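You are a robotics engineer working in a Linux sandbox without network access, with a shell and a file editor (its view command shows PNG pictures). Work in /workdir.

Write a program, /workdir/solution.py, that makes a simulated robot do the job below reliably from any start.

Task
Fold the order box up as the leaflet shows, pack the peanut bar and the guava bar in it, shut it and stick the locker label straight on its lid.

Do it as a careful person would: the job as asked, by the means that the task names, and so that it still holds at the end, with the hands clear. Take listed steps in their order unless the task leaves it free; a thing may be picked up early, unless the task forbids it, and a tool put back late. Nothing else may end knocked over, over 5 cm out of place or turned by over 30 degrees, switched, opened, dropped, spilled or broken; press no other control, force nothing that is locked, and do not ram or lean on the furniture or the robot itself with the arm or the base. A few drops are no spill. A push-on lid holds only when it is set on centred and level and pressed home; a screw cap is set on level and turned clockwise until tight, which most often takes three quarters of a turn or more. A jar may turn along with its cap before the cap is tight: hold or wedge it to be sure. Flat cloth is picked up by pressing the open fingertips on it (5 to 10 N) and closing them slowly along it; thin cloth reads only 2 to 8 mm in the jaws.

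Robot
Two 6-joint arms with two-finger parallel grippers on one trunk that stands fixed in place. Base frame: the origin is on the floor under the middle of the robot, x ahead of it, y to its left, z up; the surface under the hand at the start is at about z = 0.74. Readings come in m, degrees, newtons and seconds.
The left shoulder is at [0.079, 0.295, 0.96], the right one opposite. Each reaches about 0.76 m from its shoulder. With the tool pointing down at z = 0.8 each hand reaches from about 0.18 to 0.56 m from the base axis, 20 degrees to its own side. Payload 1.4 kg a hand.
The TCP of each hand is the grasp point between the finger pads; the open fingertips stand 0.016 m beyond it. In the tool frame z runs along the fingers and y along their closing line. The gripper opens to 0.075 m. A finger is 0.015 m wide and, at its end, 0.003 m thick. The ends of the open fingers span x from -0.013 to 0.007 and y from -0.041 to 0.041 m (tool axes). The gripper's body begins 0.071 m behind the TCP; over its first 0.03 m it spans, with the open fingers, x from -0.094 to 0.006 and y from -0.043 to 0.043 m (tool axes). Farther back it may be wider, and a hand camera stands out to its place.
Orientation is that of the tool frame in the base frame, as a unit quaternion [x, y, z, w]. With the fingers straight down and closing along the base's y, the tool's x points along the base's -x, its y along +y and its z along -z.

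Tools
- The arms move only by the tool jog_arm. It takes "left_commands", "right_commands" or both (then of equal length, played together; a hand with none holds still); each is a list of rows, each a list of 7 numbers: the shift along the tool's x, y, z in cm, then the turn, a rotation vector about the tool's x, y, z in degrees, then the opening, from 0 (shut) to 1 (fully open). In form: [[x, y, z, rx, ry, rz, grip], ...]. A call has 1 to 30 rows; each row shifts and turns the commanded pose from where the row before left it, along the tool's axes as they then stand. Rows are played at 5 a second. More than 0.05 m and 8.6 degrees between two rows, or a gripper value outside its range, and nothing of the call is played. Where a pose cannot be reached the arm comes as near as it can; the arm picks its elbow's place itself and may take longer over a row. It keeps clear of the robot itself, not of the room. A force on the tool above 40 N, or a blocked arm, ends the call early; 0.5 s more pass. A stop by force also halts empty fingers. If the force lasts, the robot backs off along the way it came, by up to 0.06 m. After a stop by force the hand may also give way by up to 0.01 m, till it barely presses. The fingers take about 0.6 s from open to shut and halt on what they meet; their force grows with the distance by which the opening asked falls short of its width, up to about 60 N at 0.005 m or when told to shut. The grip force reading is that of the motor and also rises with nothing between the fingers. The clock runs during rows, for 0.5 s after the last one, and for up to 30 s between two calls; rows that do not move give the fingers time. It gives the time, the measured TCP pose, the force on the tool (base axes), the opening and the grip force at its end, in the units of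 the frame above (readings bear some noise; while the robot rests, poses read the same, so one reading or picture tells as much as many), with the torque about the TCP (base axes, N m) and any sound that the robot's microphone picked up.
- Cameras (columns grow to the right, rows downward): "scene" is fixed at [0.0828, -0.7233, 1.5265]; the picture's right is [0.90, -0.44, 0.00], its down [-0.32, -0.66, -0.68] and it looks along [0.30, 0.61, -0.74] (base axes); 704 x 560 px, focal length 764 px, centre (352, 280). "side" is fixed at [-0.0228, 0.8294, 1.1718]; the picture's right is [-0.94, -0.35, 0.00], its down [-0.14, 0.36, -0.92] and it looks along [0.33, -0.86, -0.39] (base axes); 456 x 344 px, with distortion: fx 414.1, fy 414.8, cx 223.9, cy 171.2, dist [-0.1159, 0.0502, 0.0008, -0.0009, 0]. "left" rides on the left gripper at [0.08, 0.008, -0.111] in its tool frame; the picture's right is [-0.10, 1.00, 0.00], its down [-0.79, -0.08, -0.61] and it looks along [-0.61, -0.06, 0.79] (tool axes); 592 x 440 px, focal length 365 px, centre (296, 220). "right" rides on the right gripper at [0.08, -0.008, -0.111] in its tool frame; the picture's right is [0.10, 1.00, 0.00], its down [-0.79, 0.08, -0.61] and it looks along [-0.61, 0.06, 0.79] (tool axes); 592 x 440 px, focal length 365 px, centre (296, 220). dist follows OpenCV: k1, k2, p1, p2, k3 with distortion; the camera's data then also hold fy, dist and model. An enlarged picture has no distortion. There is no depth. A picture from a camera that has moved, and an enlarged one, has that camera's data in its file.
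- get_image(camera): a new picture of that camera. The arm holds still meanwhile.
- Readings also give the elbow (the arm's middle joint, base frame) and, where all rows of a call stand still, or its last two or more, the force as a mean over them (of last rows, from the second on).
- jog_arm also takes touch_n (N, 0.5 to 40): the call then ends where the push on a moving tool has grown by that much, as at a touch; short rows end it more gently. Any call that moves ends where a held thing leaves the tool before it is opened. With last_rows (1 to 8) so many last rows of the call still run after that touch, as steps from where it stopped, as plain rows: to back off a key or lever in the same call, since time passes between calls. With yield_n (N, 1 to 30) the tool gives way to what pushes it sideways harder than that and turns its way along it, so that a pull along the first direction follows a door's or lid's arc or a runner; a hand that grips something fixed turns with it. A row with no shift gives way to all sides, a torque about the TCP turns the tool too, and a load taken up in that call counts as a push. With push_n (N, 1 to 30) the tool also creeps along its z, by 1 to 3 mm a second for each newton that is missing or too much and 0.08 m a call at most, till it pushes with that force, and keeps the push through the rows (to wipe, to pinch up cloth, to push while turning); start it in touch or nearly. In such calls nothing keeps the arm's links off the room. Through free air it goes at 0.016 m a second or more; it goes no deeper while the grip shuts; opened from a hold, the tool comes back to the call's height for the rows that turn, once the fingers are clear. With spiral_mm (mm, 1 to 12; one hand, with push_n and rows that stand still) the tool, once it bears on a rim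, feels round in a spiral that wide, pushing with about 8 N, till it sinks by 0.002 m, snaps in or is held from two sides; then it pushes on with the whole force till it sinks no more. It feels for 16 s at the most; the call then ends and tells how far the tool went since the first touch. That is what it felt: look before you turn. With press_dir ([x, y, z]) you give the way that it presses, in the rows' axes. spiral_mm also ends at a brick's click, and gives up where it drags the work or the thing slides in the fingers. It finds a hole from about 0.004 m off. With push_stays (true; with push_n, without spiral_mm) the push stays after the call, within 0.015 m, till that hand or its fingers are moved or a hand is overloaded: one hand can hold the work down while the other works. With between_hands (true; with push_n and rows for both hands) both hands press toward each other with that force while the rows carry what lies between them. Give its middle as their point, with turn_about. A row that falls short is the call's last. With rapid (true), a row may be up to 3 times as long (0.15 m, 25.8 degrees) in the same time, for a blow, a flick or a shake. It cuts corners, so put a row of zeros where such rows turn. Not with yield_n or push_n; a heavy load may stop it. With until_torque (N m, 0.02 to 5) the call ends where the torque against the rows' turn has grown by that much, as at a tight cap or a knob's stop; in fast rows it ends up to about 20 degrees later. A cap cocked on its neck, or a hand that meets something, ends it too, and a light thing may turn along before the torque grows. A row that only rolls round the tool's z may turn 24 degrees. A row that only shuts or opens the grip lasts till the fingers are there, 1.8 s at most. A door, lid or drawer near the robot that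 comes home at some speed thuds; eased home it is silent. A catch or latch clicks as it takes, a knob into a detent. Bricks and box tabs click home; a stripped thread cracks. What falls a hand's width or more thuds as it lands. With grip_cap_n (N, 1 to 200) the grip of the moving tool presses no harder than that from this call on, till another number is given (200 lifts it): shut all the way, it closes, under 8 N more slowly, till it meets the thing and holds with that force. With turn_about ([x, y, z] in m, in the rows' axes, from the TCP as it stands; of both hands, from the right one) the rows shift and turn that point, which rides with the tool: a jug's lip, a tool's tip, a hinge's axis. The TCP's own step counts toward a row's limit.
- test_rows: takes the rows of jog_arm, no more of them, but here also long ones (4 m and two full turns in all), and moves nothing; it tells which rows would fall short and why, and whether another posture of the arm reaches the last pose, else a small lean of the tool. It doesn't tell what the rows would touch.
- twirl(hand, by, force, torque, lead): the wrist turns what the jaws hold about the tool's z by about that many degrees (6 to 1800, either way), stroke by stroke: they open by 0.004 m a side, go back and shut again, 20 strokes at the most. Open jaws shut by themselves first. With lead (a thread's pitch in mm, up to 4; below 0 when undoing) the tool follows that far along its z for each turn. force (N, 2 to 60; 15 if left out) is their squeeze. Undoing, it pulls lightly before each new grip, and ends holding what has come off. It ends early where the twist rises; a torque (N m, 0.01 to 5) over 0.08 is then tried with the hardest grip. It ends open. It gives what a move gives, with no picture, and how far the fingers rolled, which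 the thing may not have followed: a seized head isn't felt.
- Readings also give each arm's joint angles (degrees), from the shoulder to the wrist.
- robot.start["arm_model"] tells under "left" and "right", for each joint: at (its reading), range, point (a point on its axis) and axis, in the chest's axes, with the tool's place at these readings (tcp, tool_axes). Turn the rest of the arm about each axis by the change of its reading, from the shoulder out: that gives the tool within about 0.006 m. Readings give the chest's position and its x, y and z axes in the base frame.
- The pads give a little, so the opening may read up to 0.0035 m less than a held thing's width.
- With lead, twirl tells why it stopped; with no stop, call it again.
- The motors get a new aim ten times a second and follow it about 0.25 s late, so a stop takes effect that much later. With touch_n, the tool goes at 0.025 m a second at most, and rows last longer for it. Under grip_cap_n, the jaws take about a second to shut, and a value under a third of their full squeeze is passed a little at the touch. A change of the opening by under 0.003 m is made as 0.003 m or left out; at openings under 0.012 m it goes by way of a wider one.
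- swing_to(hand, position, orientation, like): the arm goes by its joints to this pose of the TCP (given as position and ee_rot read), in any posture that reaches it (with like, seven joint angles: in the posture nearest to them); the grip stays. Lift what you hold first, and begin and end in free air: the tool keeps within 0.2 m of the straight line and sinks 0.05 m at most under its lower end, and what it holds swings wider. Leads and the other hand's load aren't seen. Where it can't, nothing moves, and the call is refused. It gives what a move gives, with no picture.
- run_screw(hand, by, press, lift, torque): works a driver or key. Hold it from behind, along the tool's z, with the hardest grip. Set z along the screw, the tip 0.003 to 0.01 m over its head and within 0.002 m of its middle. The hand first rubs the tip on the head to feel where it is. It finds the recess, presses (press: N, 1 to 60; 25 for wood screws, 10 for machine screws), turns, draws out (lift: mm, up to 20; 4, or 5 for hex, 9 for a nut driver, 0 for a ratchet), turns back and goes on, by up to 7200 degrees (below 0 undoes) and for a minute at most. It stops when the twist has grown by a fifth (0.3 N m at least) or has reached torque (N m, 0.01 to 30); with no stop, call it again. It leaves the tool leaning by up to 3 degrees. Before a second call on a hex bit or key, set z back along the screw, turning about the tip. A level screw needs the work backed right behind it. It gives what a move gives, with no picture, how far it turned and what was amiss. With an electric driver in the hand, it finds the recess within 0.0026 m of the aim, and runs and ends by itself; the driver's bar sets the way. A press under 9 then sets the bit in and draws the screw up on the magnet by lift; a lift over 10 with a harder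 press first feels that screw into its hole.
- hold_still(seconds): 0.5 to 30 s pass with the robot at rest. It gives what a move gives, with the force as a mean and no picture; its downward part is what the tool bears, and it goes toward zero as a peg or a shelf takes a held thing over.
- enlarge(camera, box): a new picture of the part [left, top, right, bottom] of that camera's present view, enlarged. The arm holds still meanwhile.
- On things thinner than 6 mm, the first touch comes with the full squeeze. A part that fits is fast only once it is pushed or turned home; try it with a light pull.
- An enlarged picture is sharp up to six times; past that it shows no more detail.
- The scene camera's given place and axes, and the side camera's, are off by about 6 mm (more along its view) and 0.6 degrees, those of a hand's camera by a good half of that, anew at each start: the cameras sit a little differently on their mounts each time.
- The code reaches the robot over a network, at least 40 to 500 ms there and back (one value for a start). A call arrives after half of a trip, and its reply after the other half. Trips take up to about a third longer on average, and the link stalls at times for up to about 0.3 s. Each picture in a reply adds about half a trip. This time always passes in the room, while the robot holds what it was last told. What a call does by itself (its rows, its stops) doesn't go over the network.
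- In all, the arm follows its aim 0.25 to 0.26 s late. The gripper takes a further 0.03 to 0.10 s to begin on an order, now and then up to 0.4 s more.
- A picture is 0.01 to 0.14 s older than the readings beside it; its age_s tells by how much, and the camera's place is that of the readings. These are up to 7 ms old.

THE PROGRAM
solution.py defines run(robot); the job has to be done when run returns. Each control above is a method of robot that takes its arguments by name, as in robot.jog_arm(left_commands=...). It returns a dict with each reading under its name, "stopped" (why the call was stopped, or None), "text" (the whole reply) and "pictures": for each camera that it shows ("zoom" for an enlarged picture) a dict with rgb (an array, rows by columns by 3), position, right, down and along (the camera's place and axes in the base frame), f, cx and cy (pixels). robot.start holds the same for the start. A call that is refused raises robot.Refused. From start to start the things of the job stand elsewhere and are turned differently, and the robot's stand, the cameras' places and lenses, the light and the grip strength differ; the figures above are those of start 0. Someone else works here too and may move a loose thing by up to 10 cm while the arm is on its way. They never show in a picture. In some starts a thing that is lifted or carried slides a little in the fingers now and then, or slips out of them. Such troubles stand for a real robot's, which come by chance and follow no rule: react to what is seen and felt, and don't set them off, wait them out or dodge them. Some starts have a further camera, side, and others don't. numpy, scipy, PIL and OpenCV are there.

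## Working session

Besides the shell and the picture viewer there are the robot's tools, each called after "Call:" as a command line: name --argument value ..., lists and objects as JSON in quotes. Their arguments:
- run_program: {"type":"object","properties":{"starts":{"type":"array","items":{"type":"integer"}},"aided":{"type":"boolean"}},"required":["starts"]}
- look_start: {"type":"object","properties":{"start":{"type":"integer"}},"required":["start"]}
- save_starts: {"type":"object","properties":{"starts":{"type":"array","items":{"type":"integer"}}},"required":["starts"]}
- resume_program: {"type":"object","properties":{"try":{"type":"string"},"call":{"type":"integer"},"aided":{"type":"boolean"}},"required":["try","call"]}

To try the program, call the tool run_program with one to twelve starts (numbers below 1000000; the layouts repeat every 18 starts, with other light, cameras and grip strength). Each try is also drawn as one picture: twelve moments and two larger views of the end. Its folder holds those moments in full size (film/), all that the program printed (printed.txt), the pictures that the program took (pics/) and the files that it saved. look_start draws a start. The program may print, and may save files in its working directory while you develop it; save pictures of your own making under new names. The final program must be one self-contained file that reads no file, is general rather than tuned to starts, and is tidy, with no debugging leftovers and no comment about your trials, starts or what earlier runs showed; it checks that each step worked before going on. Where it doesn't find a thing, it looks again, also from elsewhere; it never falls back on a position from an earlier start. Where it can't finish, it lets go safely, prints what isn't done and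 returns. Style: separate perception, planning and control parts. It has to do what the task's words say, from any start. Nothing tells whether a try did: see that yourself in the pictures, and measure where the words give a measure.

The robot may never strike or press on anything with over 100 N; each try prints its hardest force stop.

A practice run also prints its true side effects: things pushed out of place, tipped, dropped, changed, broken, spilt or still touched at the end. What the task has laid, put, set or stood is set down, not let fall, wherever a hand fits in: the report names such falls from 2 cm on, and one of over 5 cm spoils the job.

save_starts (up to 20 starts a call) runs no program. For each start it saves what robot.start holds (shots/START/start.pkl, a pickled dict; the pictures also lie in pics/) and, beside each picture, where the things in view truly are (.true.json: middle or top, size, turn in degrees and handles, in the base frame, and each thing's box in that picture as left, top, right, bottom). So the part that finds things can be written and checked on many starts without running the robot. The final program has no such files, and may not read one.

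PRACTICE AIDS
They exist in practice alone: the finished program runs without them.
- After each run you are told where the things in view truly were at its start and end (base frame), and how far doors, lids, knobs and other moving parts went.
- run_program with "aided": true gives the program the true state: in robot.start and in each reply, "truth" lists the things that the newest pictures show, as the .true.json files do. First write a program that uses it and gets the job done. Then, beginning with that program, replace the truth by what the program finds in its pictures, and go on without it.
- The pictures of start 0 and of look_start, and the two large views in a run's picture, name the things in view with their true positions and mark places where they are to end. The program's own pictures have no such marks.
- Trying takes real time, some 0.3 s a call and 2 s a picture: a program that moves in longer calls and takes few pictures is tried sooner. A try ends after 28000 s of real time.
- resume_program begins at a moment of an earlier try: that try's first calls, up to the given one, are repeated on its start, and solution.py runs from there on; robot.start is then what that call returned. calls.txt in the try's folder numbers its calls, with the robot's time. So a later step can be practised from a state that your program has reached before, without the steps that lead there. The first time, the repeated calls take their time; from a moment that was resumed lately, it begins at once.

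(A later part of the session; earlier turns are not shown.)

```bash
cd /workdir && cat src/h_job.py
```

```text
# ==============================================================================================
# THE JOB
# ==============================================================================================

ON_BACK_WALL = partial(press_holds, spots=[(100, v, 1.5) for v in (-75, -40, 40, 75)])
ON_BOTTOM = partial(press_holds, spots=[(25, v, 1.5, 90) for v in (-100, -50, 50, 100)])
ON_SIDE_PANELS = partial(press_holds, spots=[(10, v, 1.5, 0) for v in (-200, -185, 185, 200)], force=22.0)
ON_SIDES = partial(press_holds, spots=[(10, -190, 1.5, 0), (10, 190, 1.5, 0), *((0, v, 1.5, 90) for v in (-100, -60, 60, 100))])
ON_RIM = partial(press_holds, spots=[(-21, v, 59.6, 0) for v in (-89, 89)], force=14.0, aside=0.035, above=0.018)

FRONT = ["front", "left front ear", "right front ear"]
BITTEN = FRONT + ["bottom"]
WALLS = {"front": (front_wall_folds, FRONT), "back": (back_wall_folds, ["tuck", "lid", "back"])}
EARS = ["left back ear", "left front ear", "right back ear", "right front ear"]
LABEL_BALLS = chain_of_balls((-25, 0, 15, 18), (25, 0, 15, 18), 3)
ACROSS = dict(zip(BARS, (-32, 32)))  # mm from the tray's middle to where each bar is laid
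BAR_GRIPS = {BARS[0]: (8.0, BAR[1] + np.array([6, -5]) * MM),  # the firmer bar is held by a set force,
             BARS[1]: (FULL_GRIP, BAR[1] + np.array([4, 1, -2]) * MM)}  # the softer one at a set width, reached in the smallest steps
TRAY = dict.fromkeys(["front", "back", *side_panels("left"), *side_panels("right")], 90.0)
SHUT = {"lid": 91.0, "tuck": 90.0}
TUCKED = 63  # the angle of the lid from which on its tuck flap stays inside the front wall
TRIES = 4
WORTH_MOVING = 1.3  # the saving in a move's cost for which the box is set elsewhere first


def expect(condition, otherwise):
    if not condition:
        raise Failure(otherwise)


class Job:
    def __init__(self, robot):
        self.world = World()
        self.hands = Hands(Body(robot), self.world)
        self.eyes, self.planner = Eyes(self.hands), self.hands.planner
        self.surveyed = self.labelled = False
        self.label_taken = None  # by which hand, and the pose of its strip there

    def stages(self):
        """What is to be done, how it is done, and how to tell that it is. With each setback, a fold may lack a little more."""
        def bent(name, least, most=180, leeway=1):
            return lambda: least - leeway * len(self.planner.setbacks) <= self.world.angles[name] <= most

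        return [("finding the things", self.find_things, lambda: self.surveyed),
                ("breaking the creases", self.break_creases, bent("front", 18)),
                ("front wall", partial(self.raise_wall, "front"), bent("front", 85, 100)),
                ("back wall", partial(self.raise_wall, "back"), bent("back", 85, 100)),
                *((ear, partial(self.fold_ear, ear), bent(ear, least, leeway=3)) for least in (70, 82) for ear in EARS),
                *((side + " side wall", partial(self.roll_side, side), partial(self.is_latched, side)) for side in SIDES),
                *(("packing the " + bar, partial(self.pack, bar), partial(self.is_packed, bar)) for bar in BARS),
                ("tuck flap", self.fold_tuck, bent("tuck", 60, leeway=4)),
                *((side + " wing", partial(self.fold_wing, side), bent(side + " wing", 86)) for side in SIDES),
                ("shutting the lid", self.shut_lid, bent("lid", 79)),
                ("laying the label", self.lay_label, self.is_label_laid),
                ("pressing the label on", self.press_label, lambda: self.labelled)]

    def is_latched(self, side):
        return side + " inner" in self.world.fast

    def is_packed(self, name):
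        return name not in self.world.bars

    def is_label_laid(self):
        return self.label_taken and not self.hands.carrying and self.eyes.label_on(lid_middle(self.world)) is not None

    def attempt(self, act, is_done):
        """Works at a stage until it is done; after a try that fails, the hands are freed and the box is seen afresh."""
        self.planner.setbacks = []
        for tries_left in reversed(range(TRIES)):
            try:
                if tries_left < TRIES - 1:
                    self.planner.setbacks.append(self.hands.last_way)
                    self.hands.free()
                    if self.surveyed:
                        self.eyes.look(reach=15)
                if not is_done():
                    act()
                return expect(is_done(), "it didn't hold")
            except Failure:
                if not tries_left:
                    raise

    def prepare(self, ways, touched, holds=None):
        """Chooses among the ways to make a move on the box and those to hold it meanwhile, takes the hold
        and brings the other hand to its start. Gives the move for the box as it is seen from there."""
        world, hands = self.world, self.hands

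        def approached(move):
            hands.approach(move)
            self.eyes.look([*self.eyes.fixed, move.side])
            return apart(world.box, planned) < 0.01 and replace(move, steps=moved(move.steps, world.box @ inv(planned)))

        for _ in range(TRIES):
            planned = world.box
            if holds:
                move, hold = self.planner.best_with_hold(ways(world), touched, hands.with_present(holds(world)))
            else:
                move, hold = self.planner.best(ways(world), touched), None
            if not hands.has_hold(hold):
                hands.let_go()
                hold = hold and approached(hold)
                if hold:
                    hands.take_hold(hold)
                if (holds and not hold) or "bottom" in world.worked:
                    continue
            move = approached(move)
            if move:
                return move
            hands.let_go()
        raise Failure("the box doesn't stay where it is")

    def make(self, ways, touched, holds=None):
        move = self.prepare(ways, touched, holds)
        self.hands.lead(move.side, move.steps)
        self.stand_back()

    def stand_back(self, reach=8):
        """Takes both hands away, so that all cameras see the box, and looks at it."""
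        self.hands.let_go()
        self.hands.park(*sorted(SIDES, key=lambda side: side != self.hands.last_way[0]))
        self.eyes.look(reach=reach)

    def take_box_to(self, goal):
        """Takes the box to the goal by its front wall or else by its flat side panels, unless it is about there."""
        world, (distance, angle), ways = self.world, gap(self.world.box, goal), partial(box_returns, goal=goal)
        if distance < 0.01 and angle < 4:
            return
        if self.planner.least_cost(ways(world), FRONT) < 4 + 3 * len(self.planner.setbacks):
            return self.make(ways, FRONT)
        course = blank_course(world, goal)
        if all(world.angles[side + " outer"] < 3 and self.planner.least_cost(slides(world, course, side), ()) < 4 for side in SIDES):
            self.slide_blank(course)
            self.stand_back(20)

    def set_box_for(self, ways, touched, holds=None, worth=WORTH_MOVING):
        """Takes the box to where a move is made with more ease, if there is such a place."""
        cost = partial(cost_at, self.planner, moves=ways(self.world), touched=touched)
        least, goal = cost(self.world.box, holds=holds) - worth, self.world.box
        places = [(cost(box), box) for box in box_places(self.world) if least > 0]
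        for unheld, box in sorted(places, key=lambda entry: entry[0]):
            if unheld < least:
                least, goal = min((least, goal), (cost(box, holds=holds), box), key=lambda entry: entry[0])
        self.take_box_to(goal)

    def work(self, ways, touched, holds=None, worth=WORTH_MOVING):
        self.set_box_for(ways, touched, holds, worth)
        self.make(ways, touched, holds)

    def find_things(self):
        self.hands.park(*SIDES)
        self.eyes.find_blank()
        self.eyes.survey()
        self.eyes.measure_arms()
        self.eyes.survey()
        self.surveyed = True

    def first_place_cost(self, box):
        world = copy(self.world)
        world.box, world.bars = box, {}
        planner, ways = Planner(world, self.hands.arms), first_folds(world, work_place(world))
        planner.setbacks = self.planner.setbacks
        if planner.least_cost(ways, BITTEN) >= TOO_CRAMPED:
            return np.inf
        return planner.least_cost(ways, BITTEN, ON_BACK_WALL(world)) + first_place_costs(world, [box])[0]

    def place_blank(self):
        """Moves the bars out of the way and slides the flat blank to where its first fold can be made."""
        world = self.world
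        places = ((self.first_place_cost(box), box) for box in first_places(world))
        places = list(islice((entry for entry in places if entry[0] < np.inf), 12))
        expect(places, "there is no room for the first fold")
        least, goal = min(places, key=lambda entry: entry[0])
        for strokes in range(14):
            course = blank_course(world, goal)
            is_placed = self.first_place_cost(world.box) < least + 1.5 + 0.3 * strokes
            points = needed_room(world, [world.box] if is_placed else course)
            in_the_way = [name for name in BARS if bar_room(world.bars[name], points) < 0.008]
            awkward = [name for name in BARS if strokes < 3 and not self.can_pack(name, world.bars[name])]
            if not (self.shift_bar(in_the_way + awkward, points) or self.shift_bar(in_the_way, points, anywhere=True)):
                if is_placed:
                    return
                self.slide_blank(course[:4])
            self.eyes.look(reach=20)
        raise Failure("the flat box doesn't slide into place")

    def slide_blank(self, course):
        world, hands = self.world, self.hands
        left = self.planner.best(slides(world, course, "left"), ())
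        right = self.planner.best_beside(slides(world, course, "right"), (), left)
        for move in (left, right):
            hands.travel(move.side, move.steps[0].tip, 0.0)
        if self.eyes.look(list(self.eyes.fixed)) < 0.008:
            hands.body.follow(left=left.steps, right=right.steps)
            world.box = course[-1]

    def break_creases(self):
        world, hands = self.world, self.hands
        self.place_blank()
        ways = partial(first_folds, goal=work_place(world), press=8.5 + 1.2 * len(self.planner.setbacks))
        move = self.prepare(ways, BITTEN, ON_BACK_WALL)
        bite, fold, carry = sections(move)
        hands.lead(move.side, bite)
        self.eyes.look()
        expect(world.angles["bottom"] > 2, "the finger slipped off the front edge")
        hands.lead(move.side, fold)
        hands.let_go()
        hands.make_way(move)
        self.eyes.look()
        expect(world.angles["bottom"] > 20, "the front wall isn't in the fingers")
        hands.lead(move.side, carry)
        self.stand_back(15)

    def raise_wall(self, name):
        """Bends a wall so far over that it springs back to upright."""
        world, hands, (ways, touched) = self.world, self.hands, WALLS[name]
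        ways, holds = partial(ways, goal=EARS_LANDED), ON_BOTTOM if name == "front" else ON_SIDE_PANELS
        self.set_box_for(ways, touched, holds)
        move = self.prepare(ways, touched, holds)
        (bending, release), arm, planned, force = sections(move), hands.arms[move.side], world.box, 8.0

        def press(force, lead=0.0):
            return wall_press(world, name, moved(bending, world.box @ inv(planned))[-1], force, lead)

        hands.lead(move.side, bending)
        lack = UPRIGHT / KEPT - EARS_LANDED
        while force < 27 and lack > 2 and apart(world.box, planned) < 0.01:
            hands.lead(move.side, [press(force, min(3.0, 0.6 * lack))])
            expect(arm.tip[2, 3] > arm.aim[2, 3] - 0.015, "the fingers slide off the wall")
            self.eyes.look()
            lack = min(UPRIGHT / KEPT - world.angles[name], lack - 1.2)  # the hands may hide that the wall has given
            world.angles[name] = UPRIGHT / KEPT - lack
            force += np.clip((lack - 2) / 2.2, 1.0, 2.8)
        hands.lead(move.side, [replace(press(force / 2), dwell=SETTING)] + moved(release, world.box @ inv(planned)))
        self.stand_back()

    def fold_ear(self, name):
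        self.work(partial(ear_folds, name=name, goal=158 if "back" in name else 150), [name], ON_SIDES)

    def straighten_walls(self, holds):
        for name, (ways, touched) in WALLS.items():
            for goal in (92, 96):
                if self.world.angles[name] < UPRIGHT - 2.5:
                    self.work(partial(ways, goal=goal), touched, holds, 3 * WORTH_MOVING)

    def latch(self, ways, panels, holds):
        """Gets a rolled side wall between the fingers in the best of these ways, and strokes it down until it clicks."""
        self.set_box_for(ways, panels, holds, 3 * WORTH_MOVING)
        move = self.prepare(ways, panels, holds)
        taking, low = sections(move)[0], move.steps[-2].tip
        self.hands.lead(move.side, taking)
        for squeeze in (6.5, 10.0, 8.0):
            if "click" not in self.hands.body.heard:
                self.hands.lead(move.side, stroke_down(low, squeeze))
                self.hands.body.relax(move.side)
        self.hands.lead(move.side, off_the_wall(low))
        self.stand_back()
        expect(self.world.angles[panels[0]] >= 80, "the side wall sprang back")

    def roll_side(self, side):
        world, body, other, panels = self.world, self.hands.body, OTHER[side], side_panels(side)
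        if self.is_latched(other):
            holds = partial(side_holds, side=other)
        else:
            holds = partial(press_holds, spots=[(u, SIGN[other] * 93, 1.5, 90) for u in (0, 12, 25)])
        if world.angles[panels[0]] < 8:
            self.work(partial(side_lifts, side=side), panels[:3], holds)
            expect(world.angles[panels[0]] >= 8, "the finger slipped off the side panel's edge")
        if world.angles[panels[0]] < 80:
            self.set_box_for(partial(side_rolls, side=side), panels, holds)
            if not self.is_latched(other):
                self.straighten_walls(holds)
            self.latch(partial(side_rolls, side=side), panels, holds)
        elif "click" not in body.heard:
            self.latch(partial(side_pinches, side=side), panels, holds)
        self.make(partial(top_presses, side=side), panels)
        expect("click" in body.heard, "the tabs didn't click into their slots")
        world.angles.update(dict.fromkeys(panels, 90.0))
        world.fast, body.heard = world.fast | set(panels), ""

    def reach_for(self, name, place, ways, touched):
        """Brings a hand to the start of the best way to take a thing. Gives that move for the
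        thing as it is seen from there, and the thing's pose."""
        for _ in range(TRIES):
            planned, move = place, self.planner.best(ways(place), touched)
            self.hands.approach(move)
            place = self.eyes.locate(name, planned, [move.side])
            if apart(place, planned, 0.04) < 0.012:
                taking, rest = sections(move)
                return replace(move, steps=moved(taking, place @ inv(planned)) + rest), place
        raise Failure("the %s doesn't stay where it is" % name)

    def carry_bar(self, name, ways, into_box=False):
        """Takes a bar to where the best of the ways leads, and tells the pose that it should then have."""
        world, hands = self.world, self.hands
        move, world.bars[name] = self.reach_for(name, world.bars[name], ways, [name])
        (taking, laying), side, arm = sections(move), move.side, hands.arms[move.side]
        hands.lead(side, taking[:-1])
        hands.body.close_gently(side, *BAR_GRIPS[name])
        hands.lead(side, taking[-1:])
        expect(arm.grip > 0.5 and arm.opening < BAR[1] + 0.006, "the %s isn't in the fingers" % name)
        world.carried, planned, held = name, world.box, inv(taking[-2].tip) @ world.bars[name]
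        load = np.column_stack([apply(held, BAR_BALLS[:, :3]), BAR_BALLS[:, 3]])
        try:
            hands.travel(side, laying[0].tip, load=load)
            if into_box:
                self.eyes.look()
                laying = moved(laying, world.box @ inv(planned))
        except Failure:
            hands.travel(side, taking[-1].tip, load=load)
            hands.lead(side, [Step(taking[-2].tip, pace=0.004)])
            raise
        finally:
            world.carried = None
        expect(arm.grip > 0.5, "the %s slipped out of the fingers" % name)
        hands.lead(side, laying)
        return next(step.tip for step in laying if step.squeeze) @ held

    def shift_bar(self, names, points, anywhere=False):
        """Lays one of these bars clear of the points, where it can be packed from or else anywhere. Tells whether one could be."""
        for name in names:
            rests = (rest for rest in bar_rests(self.world, name, points) if anywhere or self.can_pack(name, rest[1], 3.5))
            ways = partial(bar_shifts, goals=list(islice(rests, 8)))
            if self.planner.least_cost(ways(self.world.bars[name]), [name]) < TOO_CRAMPED:
                laid = self.carry_bar(name, ways)
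                self.hands.park(*SIDES)
                self.world.bars[name] = self.eyes.locate(name, laid)
                return True
        return False

    def can_pack(self, name, bar, limit=5.0):
        """Whether a hand can take a bar from this pose into the tray at its work place, when its turn comes."""
        world = copy(self.world)
        world.angles, world.bars = TRAY, {later: world.bars[later] for later in BARS[BARS.index(name) + 1:]}
        world.box = work_place(world)
        return Planner(world, self.hands.arms).least_cost(bar_packs(world, bar, ACROSS[name]), ()) < limit

    def pack(self, name):
        world = self.world
        self.take_box_to(work_place(world))
        world.bars.update({bar: self.eyes.locate(bar, place) for bar, place in world.bars.items()})
        footprint = around(world.corners(), 0.04) * [1, 1, 0] + TABLE * Z
        for _ in range(2):
            if not self.can_pack(name, world.bars[name]) and not self.shift_bar([name], footprint):
                self.shift_bar(reversed(world.bars), footprint, anywhere=True)
        self.carry_bar(name, partial(bar_packs, world, across=ACROSS[name]), into_box=True)
        expect(self.eyes.is_in_box(name), "the %s isn't seen in the box" % name)
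        del world.bars[name]

    def fold_tuck(self):
        self.work(partial(tuck_folds, goal=120), ["tuck"], ON_RIM if self.world.angles["lid"] > 8 else None)

    def fold_wing(self, side):
        self.work(partial(wing_folds, side=side, goal=161), [side + " wing"], partial(front_holds, side=OTHER[side]))

    def label_cost(self, yaw):
        """How hard it would be to get the label onto the shut box if that were turned so."""
        world = copy(self.world)
        world.box, world.angles = slid(work_place(world), (0, 0, yaw)), {**world.angles, **SHUT}
        return Planner(world, self.hands.arms).least_cost(label_takes(world, world.label), ["feeder", "lid"]) + (yaw / 40) ** 2

    def shut_lid(self):
        world, hands = self.world, self.hands
        if world.angles["lid"] > TUCKED:
            return self.make(lid_presses, ["tuck", "lid"])
        self.take_box_to(slid(work_place(world), (0, 0, min((0, 15, 30, 45, -15, -30), key=self.label_cost))))
        move = self.prepare(lid_shuts, ["tuck", "lid"], ON_RIM if world.angles["lid"] > 20 else None)
        (wedging, tucking, pressing), planned = sections(move), world.box

        def lead(steps):
            hands.lead(move.side, moved(steps, world.box @ inv(planned)))

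        lead(wedging)
        if hands.holding:
            lead([replace(wedging[-1], push=-Z, tracked=False)])
            hands.let_go()
            hands.make_way(move)
        self.eyes.look(reach=15)
        expect(world.angles["tuck"] > 119 - 10 * len(self.planner.setbacks), "the tuck flap isn't bent far enough")
        for steps in (tucking, tucking[-1:], tucking[-1:]):
            if world.angles["lid"] < TUCKED + 3:
                lead(steps)
                self.eyes.look(reach=15)
        expect(world.angles["lid"] > TUCKED, "the lid doesn't come down")
        lead(pressing)
        self.stand_back(12)

    def take_label(self):
        move, self.world.label = self.reach_for("label", self.world.label, partial(label_takes, self.world), ["feeder", "lid"])
        self.hands.lead(move.side, sections(move)[0])
        self.label_taken = move.side, inv(label_grip(*move.variant)) @ HANGING_STRIP

    def bring_label(self, side, held):
        """Takes the label, whose strip is expected to have this pose in the hand, over the lid. Gives the move that lays it."""
        world, hands = self.world, self.hands
        hands.carrying = side
        for _ in range(3):
            laying = label_laying(world, side, held)
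            hands.make_way(laying)
            hands.travel(side, laying.steps[0].tip, 0.0, LABEL_BALLS)
            tip = hands.arms[side].tip
            seen = self.eyes.held_strip(tip @ held, laying)
            if seen is None and self.eyes.label_on(world.label) is not None:
                self.label_taken = hands.carrying = None
            expect(seen is not None, "the label isn't seen in the fingers")
            held, turn = inv(tip) @ seen, gap(seen, tip @ held)[1]
            if turn < 7:
                break
        self.eyes.look()
        hands.make_way(laying)
        return label_laying(world, side, held)

    def lay_label(self):
        world, hands = self.world, self.hands
        world.angles, world.fast = {**world.angles, **SHUT}, set(NAMES)
        if not self.label_taken:
            self.take_label()
        laying = self.bring_label(*self.label_taken)
        hold = self.planner.best_beside(label_holds(world, OTHER[laying.side]), ["lid"], laying, 0.08)
        down, out = sections(laying)
        hands.lead(laying.side, down)
        hands.carrying = None
        hands.travel(hold.side, hold.steps[0].tip, 0.0)
        hands.take_hold(hold)
        hands.lead(laying.side, out)
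        hands.make_way(hold)
        hands.let_go()
        hands.park(hold.side, laying.side)
        self.eyes.look()

    def press_label(self):
        self.make(label_presses, ["lid"])
        lid = lid_middle(self.world)
        label = self.eyes.label_on(lid)
        self.hands.park(*SIDES)
        expect(label is not None and apart(label, lid) < 0.015, "the label isn't seen straight on the lid")
        self.labelled = True

    def give_up(self):
        """Sets down what is carried and takes the hands off the work."""
        if self.hands.carrying:
            with suppress(Failure):
                self.hands.travel(self.hands.carrying, sections(label_laying(self.world, *self.label_taken))[0][-1].tip)
        self.hands.carrying = None
        self.hands.free()


def run(robot):
    job = Job(robot)
    stages = job.stages()
    try:
        while stages:
            job.attempt(*stages[0][1:])
            stages.pop(0)
    except (Failure, robot.Refused) as failure:
        print("Stopped at '%s': %s. Not done: %s." % (stages[0][0], failure, ", ".join(stage[0] for stage in stages)))
        try:
            job.give_up()
        except (Failure, robot.Refused) as failure:
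            print("The hands aren't clear: %s." % failure)
```

View /workdir/tmp/ends_132.png

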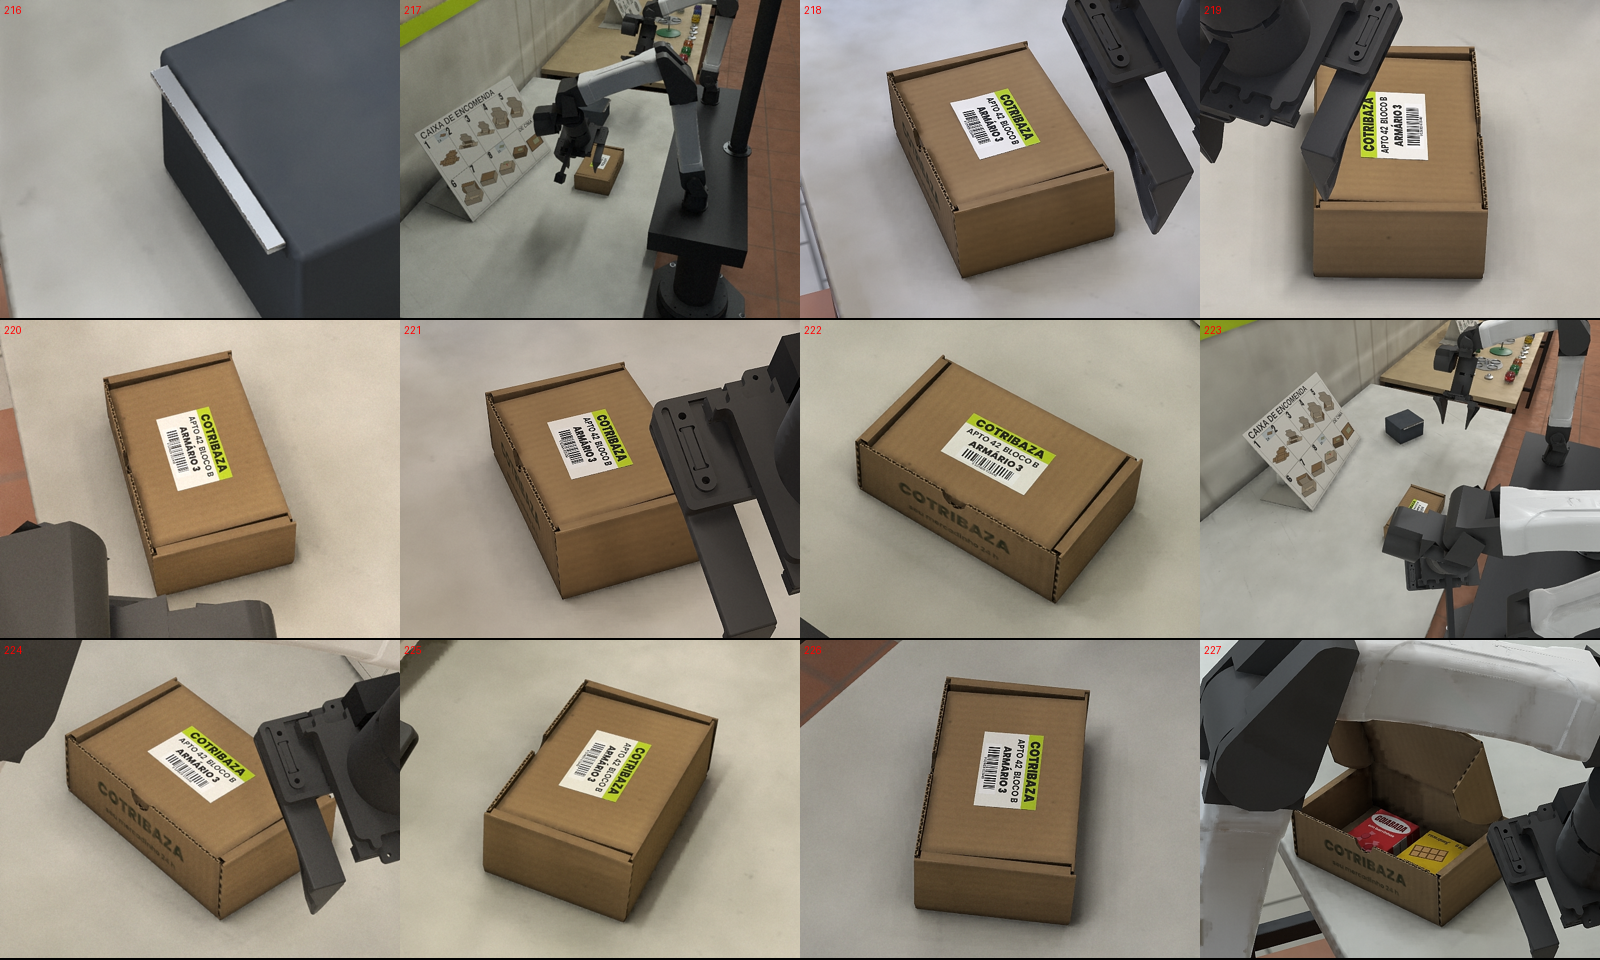

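```bash
cd /workdir && cat src/f2_moves.py
```

```text
BAR_BALLS = np.vstack([chain_of_balls((-34, y, 0, 10), (34, y, 0, 10), 4) for y in (-17, 17)])


def bar_grips(bar, hand_leans):
    """Ways to take a bar by its long sides: the tip pose in the bar's frame, and the steps up to the lift."""
    for side, turn, lean in product(SIDES, (0, 180), hand_leans):
        held = standing(hand(0, lean), np.array([-0.005, 0, -0.009 if lean[1] else -0.004]), 0.06)
        grasp = bar @ pose(rot(Z, turn)) @ held
        yield side, lean, held, [Step(drawn_back(grasp, 0.075), WIDEST), Step(drawn_back(grasp, 0.025), WIDEST, exact=True),
                                 Step(grasp, WIDEST, pace=0.005), Step(shifted(grasp, 0.015 * Z), check=True)]


def bar_packs(world, bar, across):
    """Ways to lay a bar from front to back in the tray, this many mm left of its middle. The hand
    leans toward the robot there, so that it clears the lid."""
    moves = []
    for side, lean, held, steps in bar_grips(bar, [(-30, 0), (-36, 0)]):
        def laid(back, height, opening=0.0, inward=0.0, **more):
            place = np.array([back, across - np.sign(across) * inward, height + 10]) * MM
            return Step(world.box @ pose(p=place) @ held, opening, **more)

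        steps = steps + [laid(-2, 80, inward=10), laid(-2, 66, inward=5, exact=True), laid(0, 8), laid(9, 4, pace=0.004),
                         laid(9, 0, push=-3 * Z, pace=0.003), laid(9, 0), laid(9, 0, 0.06, squeeze=FULL_GRIP),
                         laid(2, 25, 0.06), laid(-6, 80, 0.06, 10)]
        moves.append(Move(side, steps, (lean[0] / 60) ** 2, lean))
    return moves


def bar_shifts(bar, goals):
    """Ways to put a bar down elsewhere on the table; each goal comes with its cost."""
    moves = []
    for side, lean, held, steps in bar_grips(bar, list(product((-45, -30, -15, 0, 15, 25), (0, -12, 12)))):
        for cost, goal in goals:
            laid = goal @ held
            ending = [Step(shifted(laid, 0.015 * Z)), Step(laid, push=-3 * Z, pace=0.004), Step(laid),
                      Step(laid, WIDEST, squeeze=FULL_GRIP), Step(shifted(laid, 0.05 * Z), WIDEST)]
            moves.append(Move(side, steps + ending, cost + (lean[0] / 40) ** 2 + (lean[1] / 8) ** 2, (lean, *goal[:2, 3])))
    return moves


# A wing's angle, and the left hand's heading and lean as it sweeps it there, under the tuck flap
WING_SWEEP = [(0, -70, 0, 60), (55, -70, -10, 62), (110, -72, -22, 68), (165, -78, -26, 77)]


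def wing_folds(world, side, goal):
    name, mirror = side + " wing", SIGN[side]
    course, moves = there_and_back(world.angles[name], goal, 22), []
    states = [{name: angle, "lid": world.angles["lid"] + effort * np.interp(angle, [45, 120, 160], [12, 0, -4])} for angle, effort, _ in course]
    frames = [world.frames(**state)[name] for state in states]
    for turn, upright in product((0, -20, 20), (0, 9, 18)):
        steps = []
        for (angle, effort, is_goal), state, frame in zip(course, states, frames):
            heading, ahead, out = looked_up(WING_SWEEP, angle)
            out -= np.interp(angle, [55, 120], [upright, 0])
            tip = pose(world.box[:3, :3] @ hand(mirror * (heading + turn), (ahead, mirror * out)), apply(frame, [0.155, mirror * 0.117, 0]))
            steps.append(Step(against(frame, name, tip, -frame[:3, 2])[0], 0.0, 2.8 * effort * frame[:3, 2], state,
                              dwell=is_goal * SETTING, tracked=effort == 1))
        first, last = (shifted(steps[i].tip, -0.015 * frames[i][:3, 2]) for i in (0, -1))
        clear = 0.04 * mirror * world.box[:3, 1] + 0.02 * Z
        steps = [Step(shifted(first, clear)), Step(first, exact=True)] + steps
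        steps += [Step(tip, angles=steps[-1].angles) for tip in (last, shifted(last, clear))]
        moves.append(Move(side, steps, abs(turn) / 20 + upright / 5, (turn, upright)))
    return moves


def tuck_folds(world, goal):
    """Ways to pinch the tuck flap of the upright lid and bend it forward; the upper finger alone then presses
    it on. All the while the hand pushes down along the lid, so that the box and the lid's own crease stay as they are."""
    leaning = {"lid": -3.0}
    upright, hinge, moves, start = Hinge(world, "tuck"), Hinge(world, "tuck", **leaning), [], world.angles["tuck"]
    for side, flip, slant, along in product(SIDES, (1, -1), (15, 30, 45), (0, 20, 40)):
        finger = OuterFinger(hinge, 53.4, -SIGN[side] * along, flip, -SIGN[side] * slant)

        def pressing(angle, force, **more):
            tilt, overlap, opening, back = (np.interp(angle, [100, goal], ends) for ends in ((16, 22), (19, 24), (20, 32), (0.1, 0.4)))
            step = finger.under(angle, tilt, overlap, opening, pace=0.005, **more)
            return replace(step, push=force * (back * world.box[:3, 0] - Z))

        grip = Step(pose(astride(upright, start, flip, finger.slant), upright.point(finger.along, 39, start)))
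        steps = [Step(drawn_back(grip.tip, 0.05), 0.04), Step(grip.tip, 0.04, exact=True), grip, grip]
        folds = carried(world, "tuck", grip, [{"tuck": a, **leaning} for a in span(start, 80, 21)[1:]])
        steps += [replace(step, push=-7 * Z) for step in [grip] + folds]
        steps += [pressing(105, 6, tracked=True), pressing(goal, 5.5, dwell=3.0, tracked=True), pressing(95, 1.5), pressing(70, 0)]
        steps += [replace(steps[-1], tip=drawn_back(shifted(steps[-1].tip, 0.008 * Z), by)) for by in (0.0, 0.05)]
        moves.append(Move(side, steps, (slant / 60) ** 2, (flip, slant, along)))
    return moves


WEDGED = 126  # with the tuck flap bent this far the wedge doesn't slip, and the flap keeps the spring that holds the lid shut


@dataclass
class Wedge:
    """A hand astride the ridge between the lid and its bent tuck flap, leaning to its own side by the slant."""
    world: World
    side: str
    slant: float
    radius: float  # mm from the ridge to where the front finger bears on the flap

    def facing(self, lean):
        """The hand's orientation, leaning toward the box's front, and the way from its front finger to its rear one."""
        mirror = SIGN[self.side]
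        R = self.world.box[:3, :3] @ rot(Y, -lean) @ hand(-90 * mirror, (0, self.slant * mirror))
        return R, mirror * R[:, 1]

    def on(self, name, beyond, state):
        """The point of a panel's outside that lies this many mm beyond the ridge, and the way into the panel there."""
        frame = self.world.frames(**state)[name]
        return apply(frame, np.array([223.6 + beyond, SIGN[self.side] * 28, -1.5]) * MM), frame[:3, 2]

    def step(self, lid, tuck, spare=0.0, push=0.0, clear=0.0, **more):
        """The front finger bears on the tuck flap; the rear one keeps the spare mm from the lid."""
        state, lean, radius = {"lid": lid, "tuck": tuck}, max(lid - 38, 0), self.radius - 4 * (tuck < WEDGED)
        (R, rearward), (front, _), (ridge, inward) = self.facing(lean), self.on("tuck", radius, state), self.on("lid", 0, state)
        opening = min((ridge - front) @ inward / (rearward @ inward) + spare * MM, WIDEST)
        push = push * self.world.box[:3, :3] @ [sin(lean / 2), 0, -cos(lean / 2)]
        return Step(pose(R, front + rearward * opening / 2 + clear * MM * Z), opening, push, state, 0.005, **more)

    def bending(self, lid, tuck, spare, push):
        """The front finger pushes the tuck flap toward the lid's crease, so that the lid stays as it is."""
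        return replace(self.step(lid, tuck, spare, tracked=True), push=-push * Hinge(self.world, "lid").ray(1.1 * lid + 8))

    def pressing(self, lid, push, lean=-4.0, opening=0.064, clear=0.0, **more):
        """The rear finger bears on the lid."""
        state, (R, rearward) = {"lid": lid, "tuck": 90.0 + (90 - lid) / 2}, self.facing(lean)
        return Step(pose(R, self.on("lid", -42, state)[0] - opening / 2 * rearward + clear * MM * Z), opening, -push * Z, state, 0.005, **more)

    def home(self):
        """The steps that press the lid home and leave it."""
        return [self.pressing(81, 3.5), self.pressing(90, 4), self.pressing(91, 10, dwell=SETTING), self.pressing(90, 0), self.pressing(90, 0, clear=50)]


def lid_shuts(world):
    """Ways to shut the lid: one finger bends the tuck flap far in, the other closes on the lid behind
    it, and the two carry that wedge down until the flap is inside the front wall. The rear finger
    then presses the lid home."""
    moves, lid, tuck = [], max(world.angles["lid"], 0.0), world.angles["tuck"]
    for wedge in (Wedge(world, side, slant, 33 + lid / 8) for side, slant in product(SIDES, (15, 25, 35))):
        steps = [wedge.step(lid, tuck, 25, clear=35), wedge.step(lid, tuck, 25, clear=15, exact=True)]
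        steps += [wedge.bending(1.1 * lid, *way) for way in ((tuck + 15, 15, 2.5), (110, 4, 4), (WEDGED, 0, 3.5))]
        steps[-1].check = True
        steps += [wedge.step(down, WEDGED, 0, np.interp(down, [15, 50], [2.0, 1.0]), tracked=True) for down in span(min(lid + 16, 60), 72, 19)]
        steps[-1].check = True
        steps += [wedge.pressing(76, 3.5, 20, 0.041), wedge.pressing(78, 3.5, 6, 0.048), *wedge.home()]
        moves.append(Move(wedge.side, steps, abs(wedge.slant - 25) / 30, wedge.slant))
    return moves


def lid_presses(world):
    """Ways to press home a lid whose tuck flap is already inside the front wall."""
    wedges, lid = [Wedge(world, side, 25, 33) for side in SIDES], world.angles["lid"]
    return [Move(wedge.side, [wedge.pressing(lid, 0, clear=30), wedge.pressing(lid, 0, clear=5), *wedge.home()]) for wedge in wedges]


PINCH = np.array([-0.009, 0.0, 0.0])  # where the fingers meet on the label
HANGING_STRIP = turn_about(PINCH, Y, 35) @ inv(STRIP_TO_LABEL)  # and about where its coloured strip then droops to


def label_grip(angle, flip, slant):
    """In the label's frame, the tip pose that pinches its near edge by the faces, with the hand raised by the angle."""
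    return pose(rot(Y, angle - 90) @ hand(-90 * flip, (0, slant)), PINCH)


def lid_middle(world):
    return pose(world.box[:3, :3], apply(world.frames()["lid"], [0.1689, 0, -CARD / 2]))


def on_lower_finger(tip, opening, **more):
    """The step at which the lower of the two open fingers is where the shut ones are in this pose."""
    return Step(shifted(tip, opening / 2 * tip[:3, 1] * np.sign(tip[2, 1])), opening, **more)


def label_takes(world, label):
    """Ways to get a finger under the part of the label that stands out from the feeder, to pinch it
    and to peel it off; each ends in the pose in which that grip lays it on the lid."""
    moves = []
    for side, way in product(SIDES, product((40, 48, 56), (1, -1), (0, -15, -30, 15, 30))):
        grip, wide = label_grip(*way), 29 / cos(way[0])

        def at(x, z, opening=0.0, **more):
            return on_lower_finger(label @ shifted(grip, np.array([x, 0, z]) * MM), opening * MM, **more)

        steps = [at(-35, 25, wide), at(-26, -19, wide), at(0, -19, wide, exact=True), at(0, -9, wide * 0.55, pace=0.004),
                 at(0, -4, 10, pace=0.003), at(0, -4, 10), at(1, -1, 0), at(1, -1, squeeze=25.0), at(0, 14, pace=0.003),
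                 at(-10, 45, pace=0.004, check=True), Step(shifted(lid_middle(world) @ grip, 0.05 * Z)), Step(lid_middle(world) @ grip)]
        moves.append(Move(side, steps, ((way[0] - 35) / 18) ** 2 + (way[2] / 30) ** 2, way))
    return moves


def label_laying(world, side, held):
    """The steps that lay down a label whose strip has this pose in the hand: its far edge comes first, and the
    rest is turned down about that. Then those that draw the lower finger out from under it."""
    lid, tip = lid_middle(world), pose(HANGING_STRIP[:3, :3]) @ inv(held)
    (x, y, z), R = tip[:3, 3], tip[:3, :3]
    length, droop = np.hypot(x, z) + 0.005, np.degrees(np.arctan2(z, -x))
    arc = [lid @ pose(R, (0.023 - length * cos(angle), y, length * sin(angle))) for angle in np.linspace(droop, 5, 4)]
    out = shifted(arc[-1], -0.028 * unit(arc[-1][:3, 2] * [1, 1, 0] + lid[:3, 0]))
    return Move(side, [Step(shifted(arc[0], 0.025 * Z)), Step(shifted(arc[0], 0.012 * Z), exact=True),
                       *(Step(tip, pace=0.003) for tip in arc), Step(arc[-1], push=-2 * Z, check=True),
                       on_lower_finger(arc[-1], 0.01), on_lower_finger(arc[-1], 0.01, squeeze=FULL_GRIP),
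                       on_lower_finger(out, 0.01, pace=0.003), on_lower_finger(drawn_back(out, 0.03), 0.01)])


def label_holds(world, side):
    """Ways to press the label's far part on the lid while the other hand still has its near edge."""
    moves, lid = [], lid_middle(world)
    for heading, ahead, out in product((-120, -90, -60, -30, 0), (0, 12, 24), (25, 40, 52)):
        tip = lid @ standing(hand(SIGN[side] * heading, (ahead, SIGN[side] * out)), np.array([0.012, SIGN[side] * 0.024, 0]))
        steps = [Step(drawn_back(tip, 0.045)), Step(shifted(tip, 0.008 * Z), exact=True), Step(tip, pace=0.003), Step(tip, push=-6 * Z)]
        moves.append(Move(side, steps, (out / 80) ** 2, (heading, ahead, out)))
    return moves


def label_presses(world):
    """Ways to press the label on all over, from its middle outward, with both fingertips."""
    moves, lid = [], lid_middle(world)
    for side, lean in product(SIDES, (0, -12, -24)):
        steps = []
        for opening, row in product((0.008, 0.027, 0.046, 0.064), (0.0, 0.015, -0.015)):
            tip = lid @ standing(hand(0, (lean, 0)), row * X)
            above = Step(shifted(tip, 0.008 * Z), opening)
            steps += [replace(above, exact=not steps), Step(tip, opening, pace=0.004), *[Step(tip, opening, -7 * Z)] * 3, above, above]
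        moves.append(Move(side, [Step(shifted(steps[0].tip, 0.03 * Z))] + steps, (lean / 16) ** 2, lean))
    return moves
```

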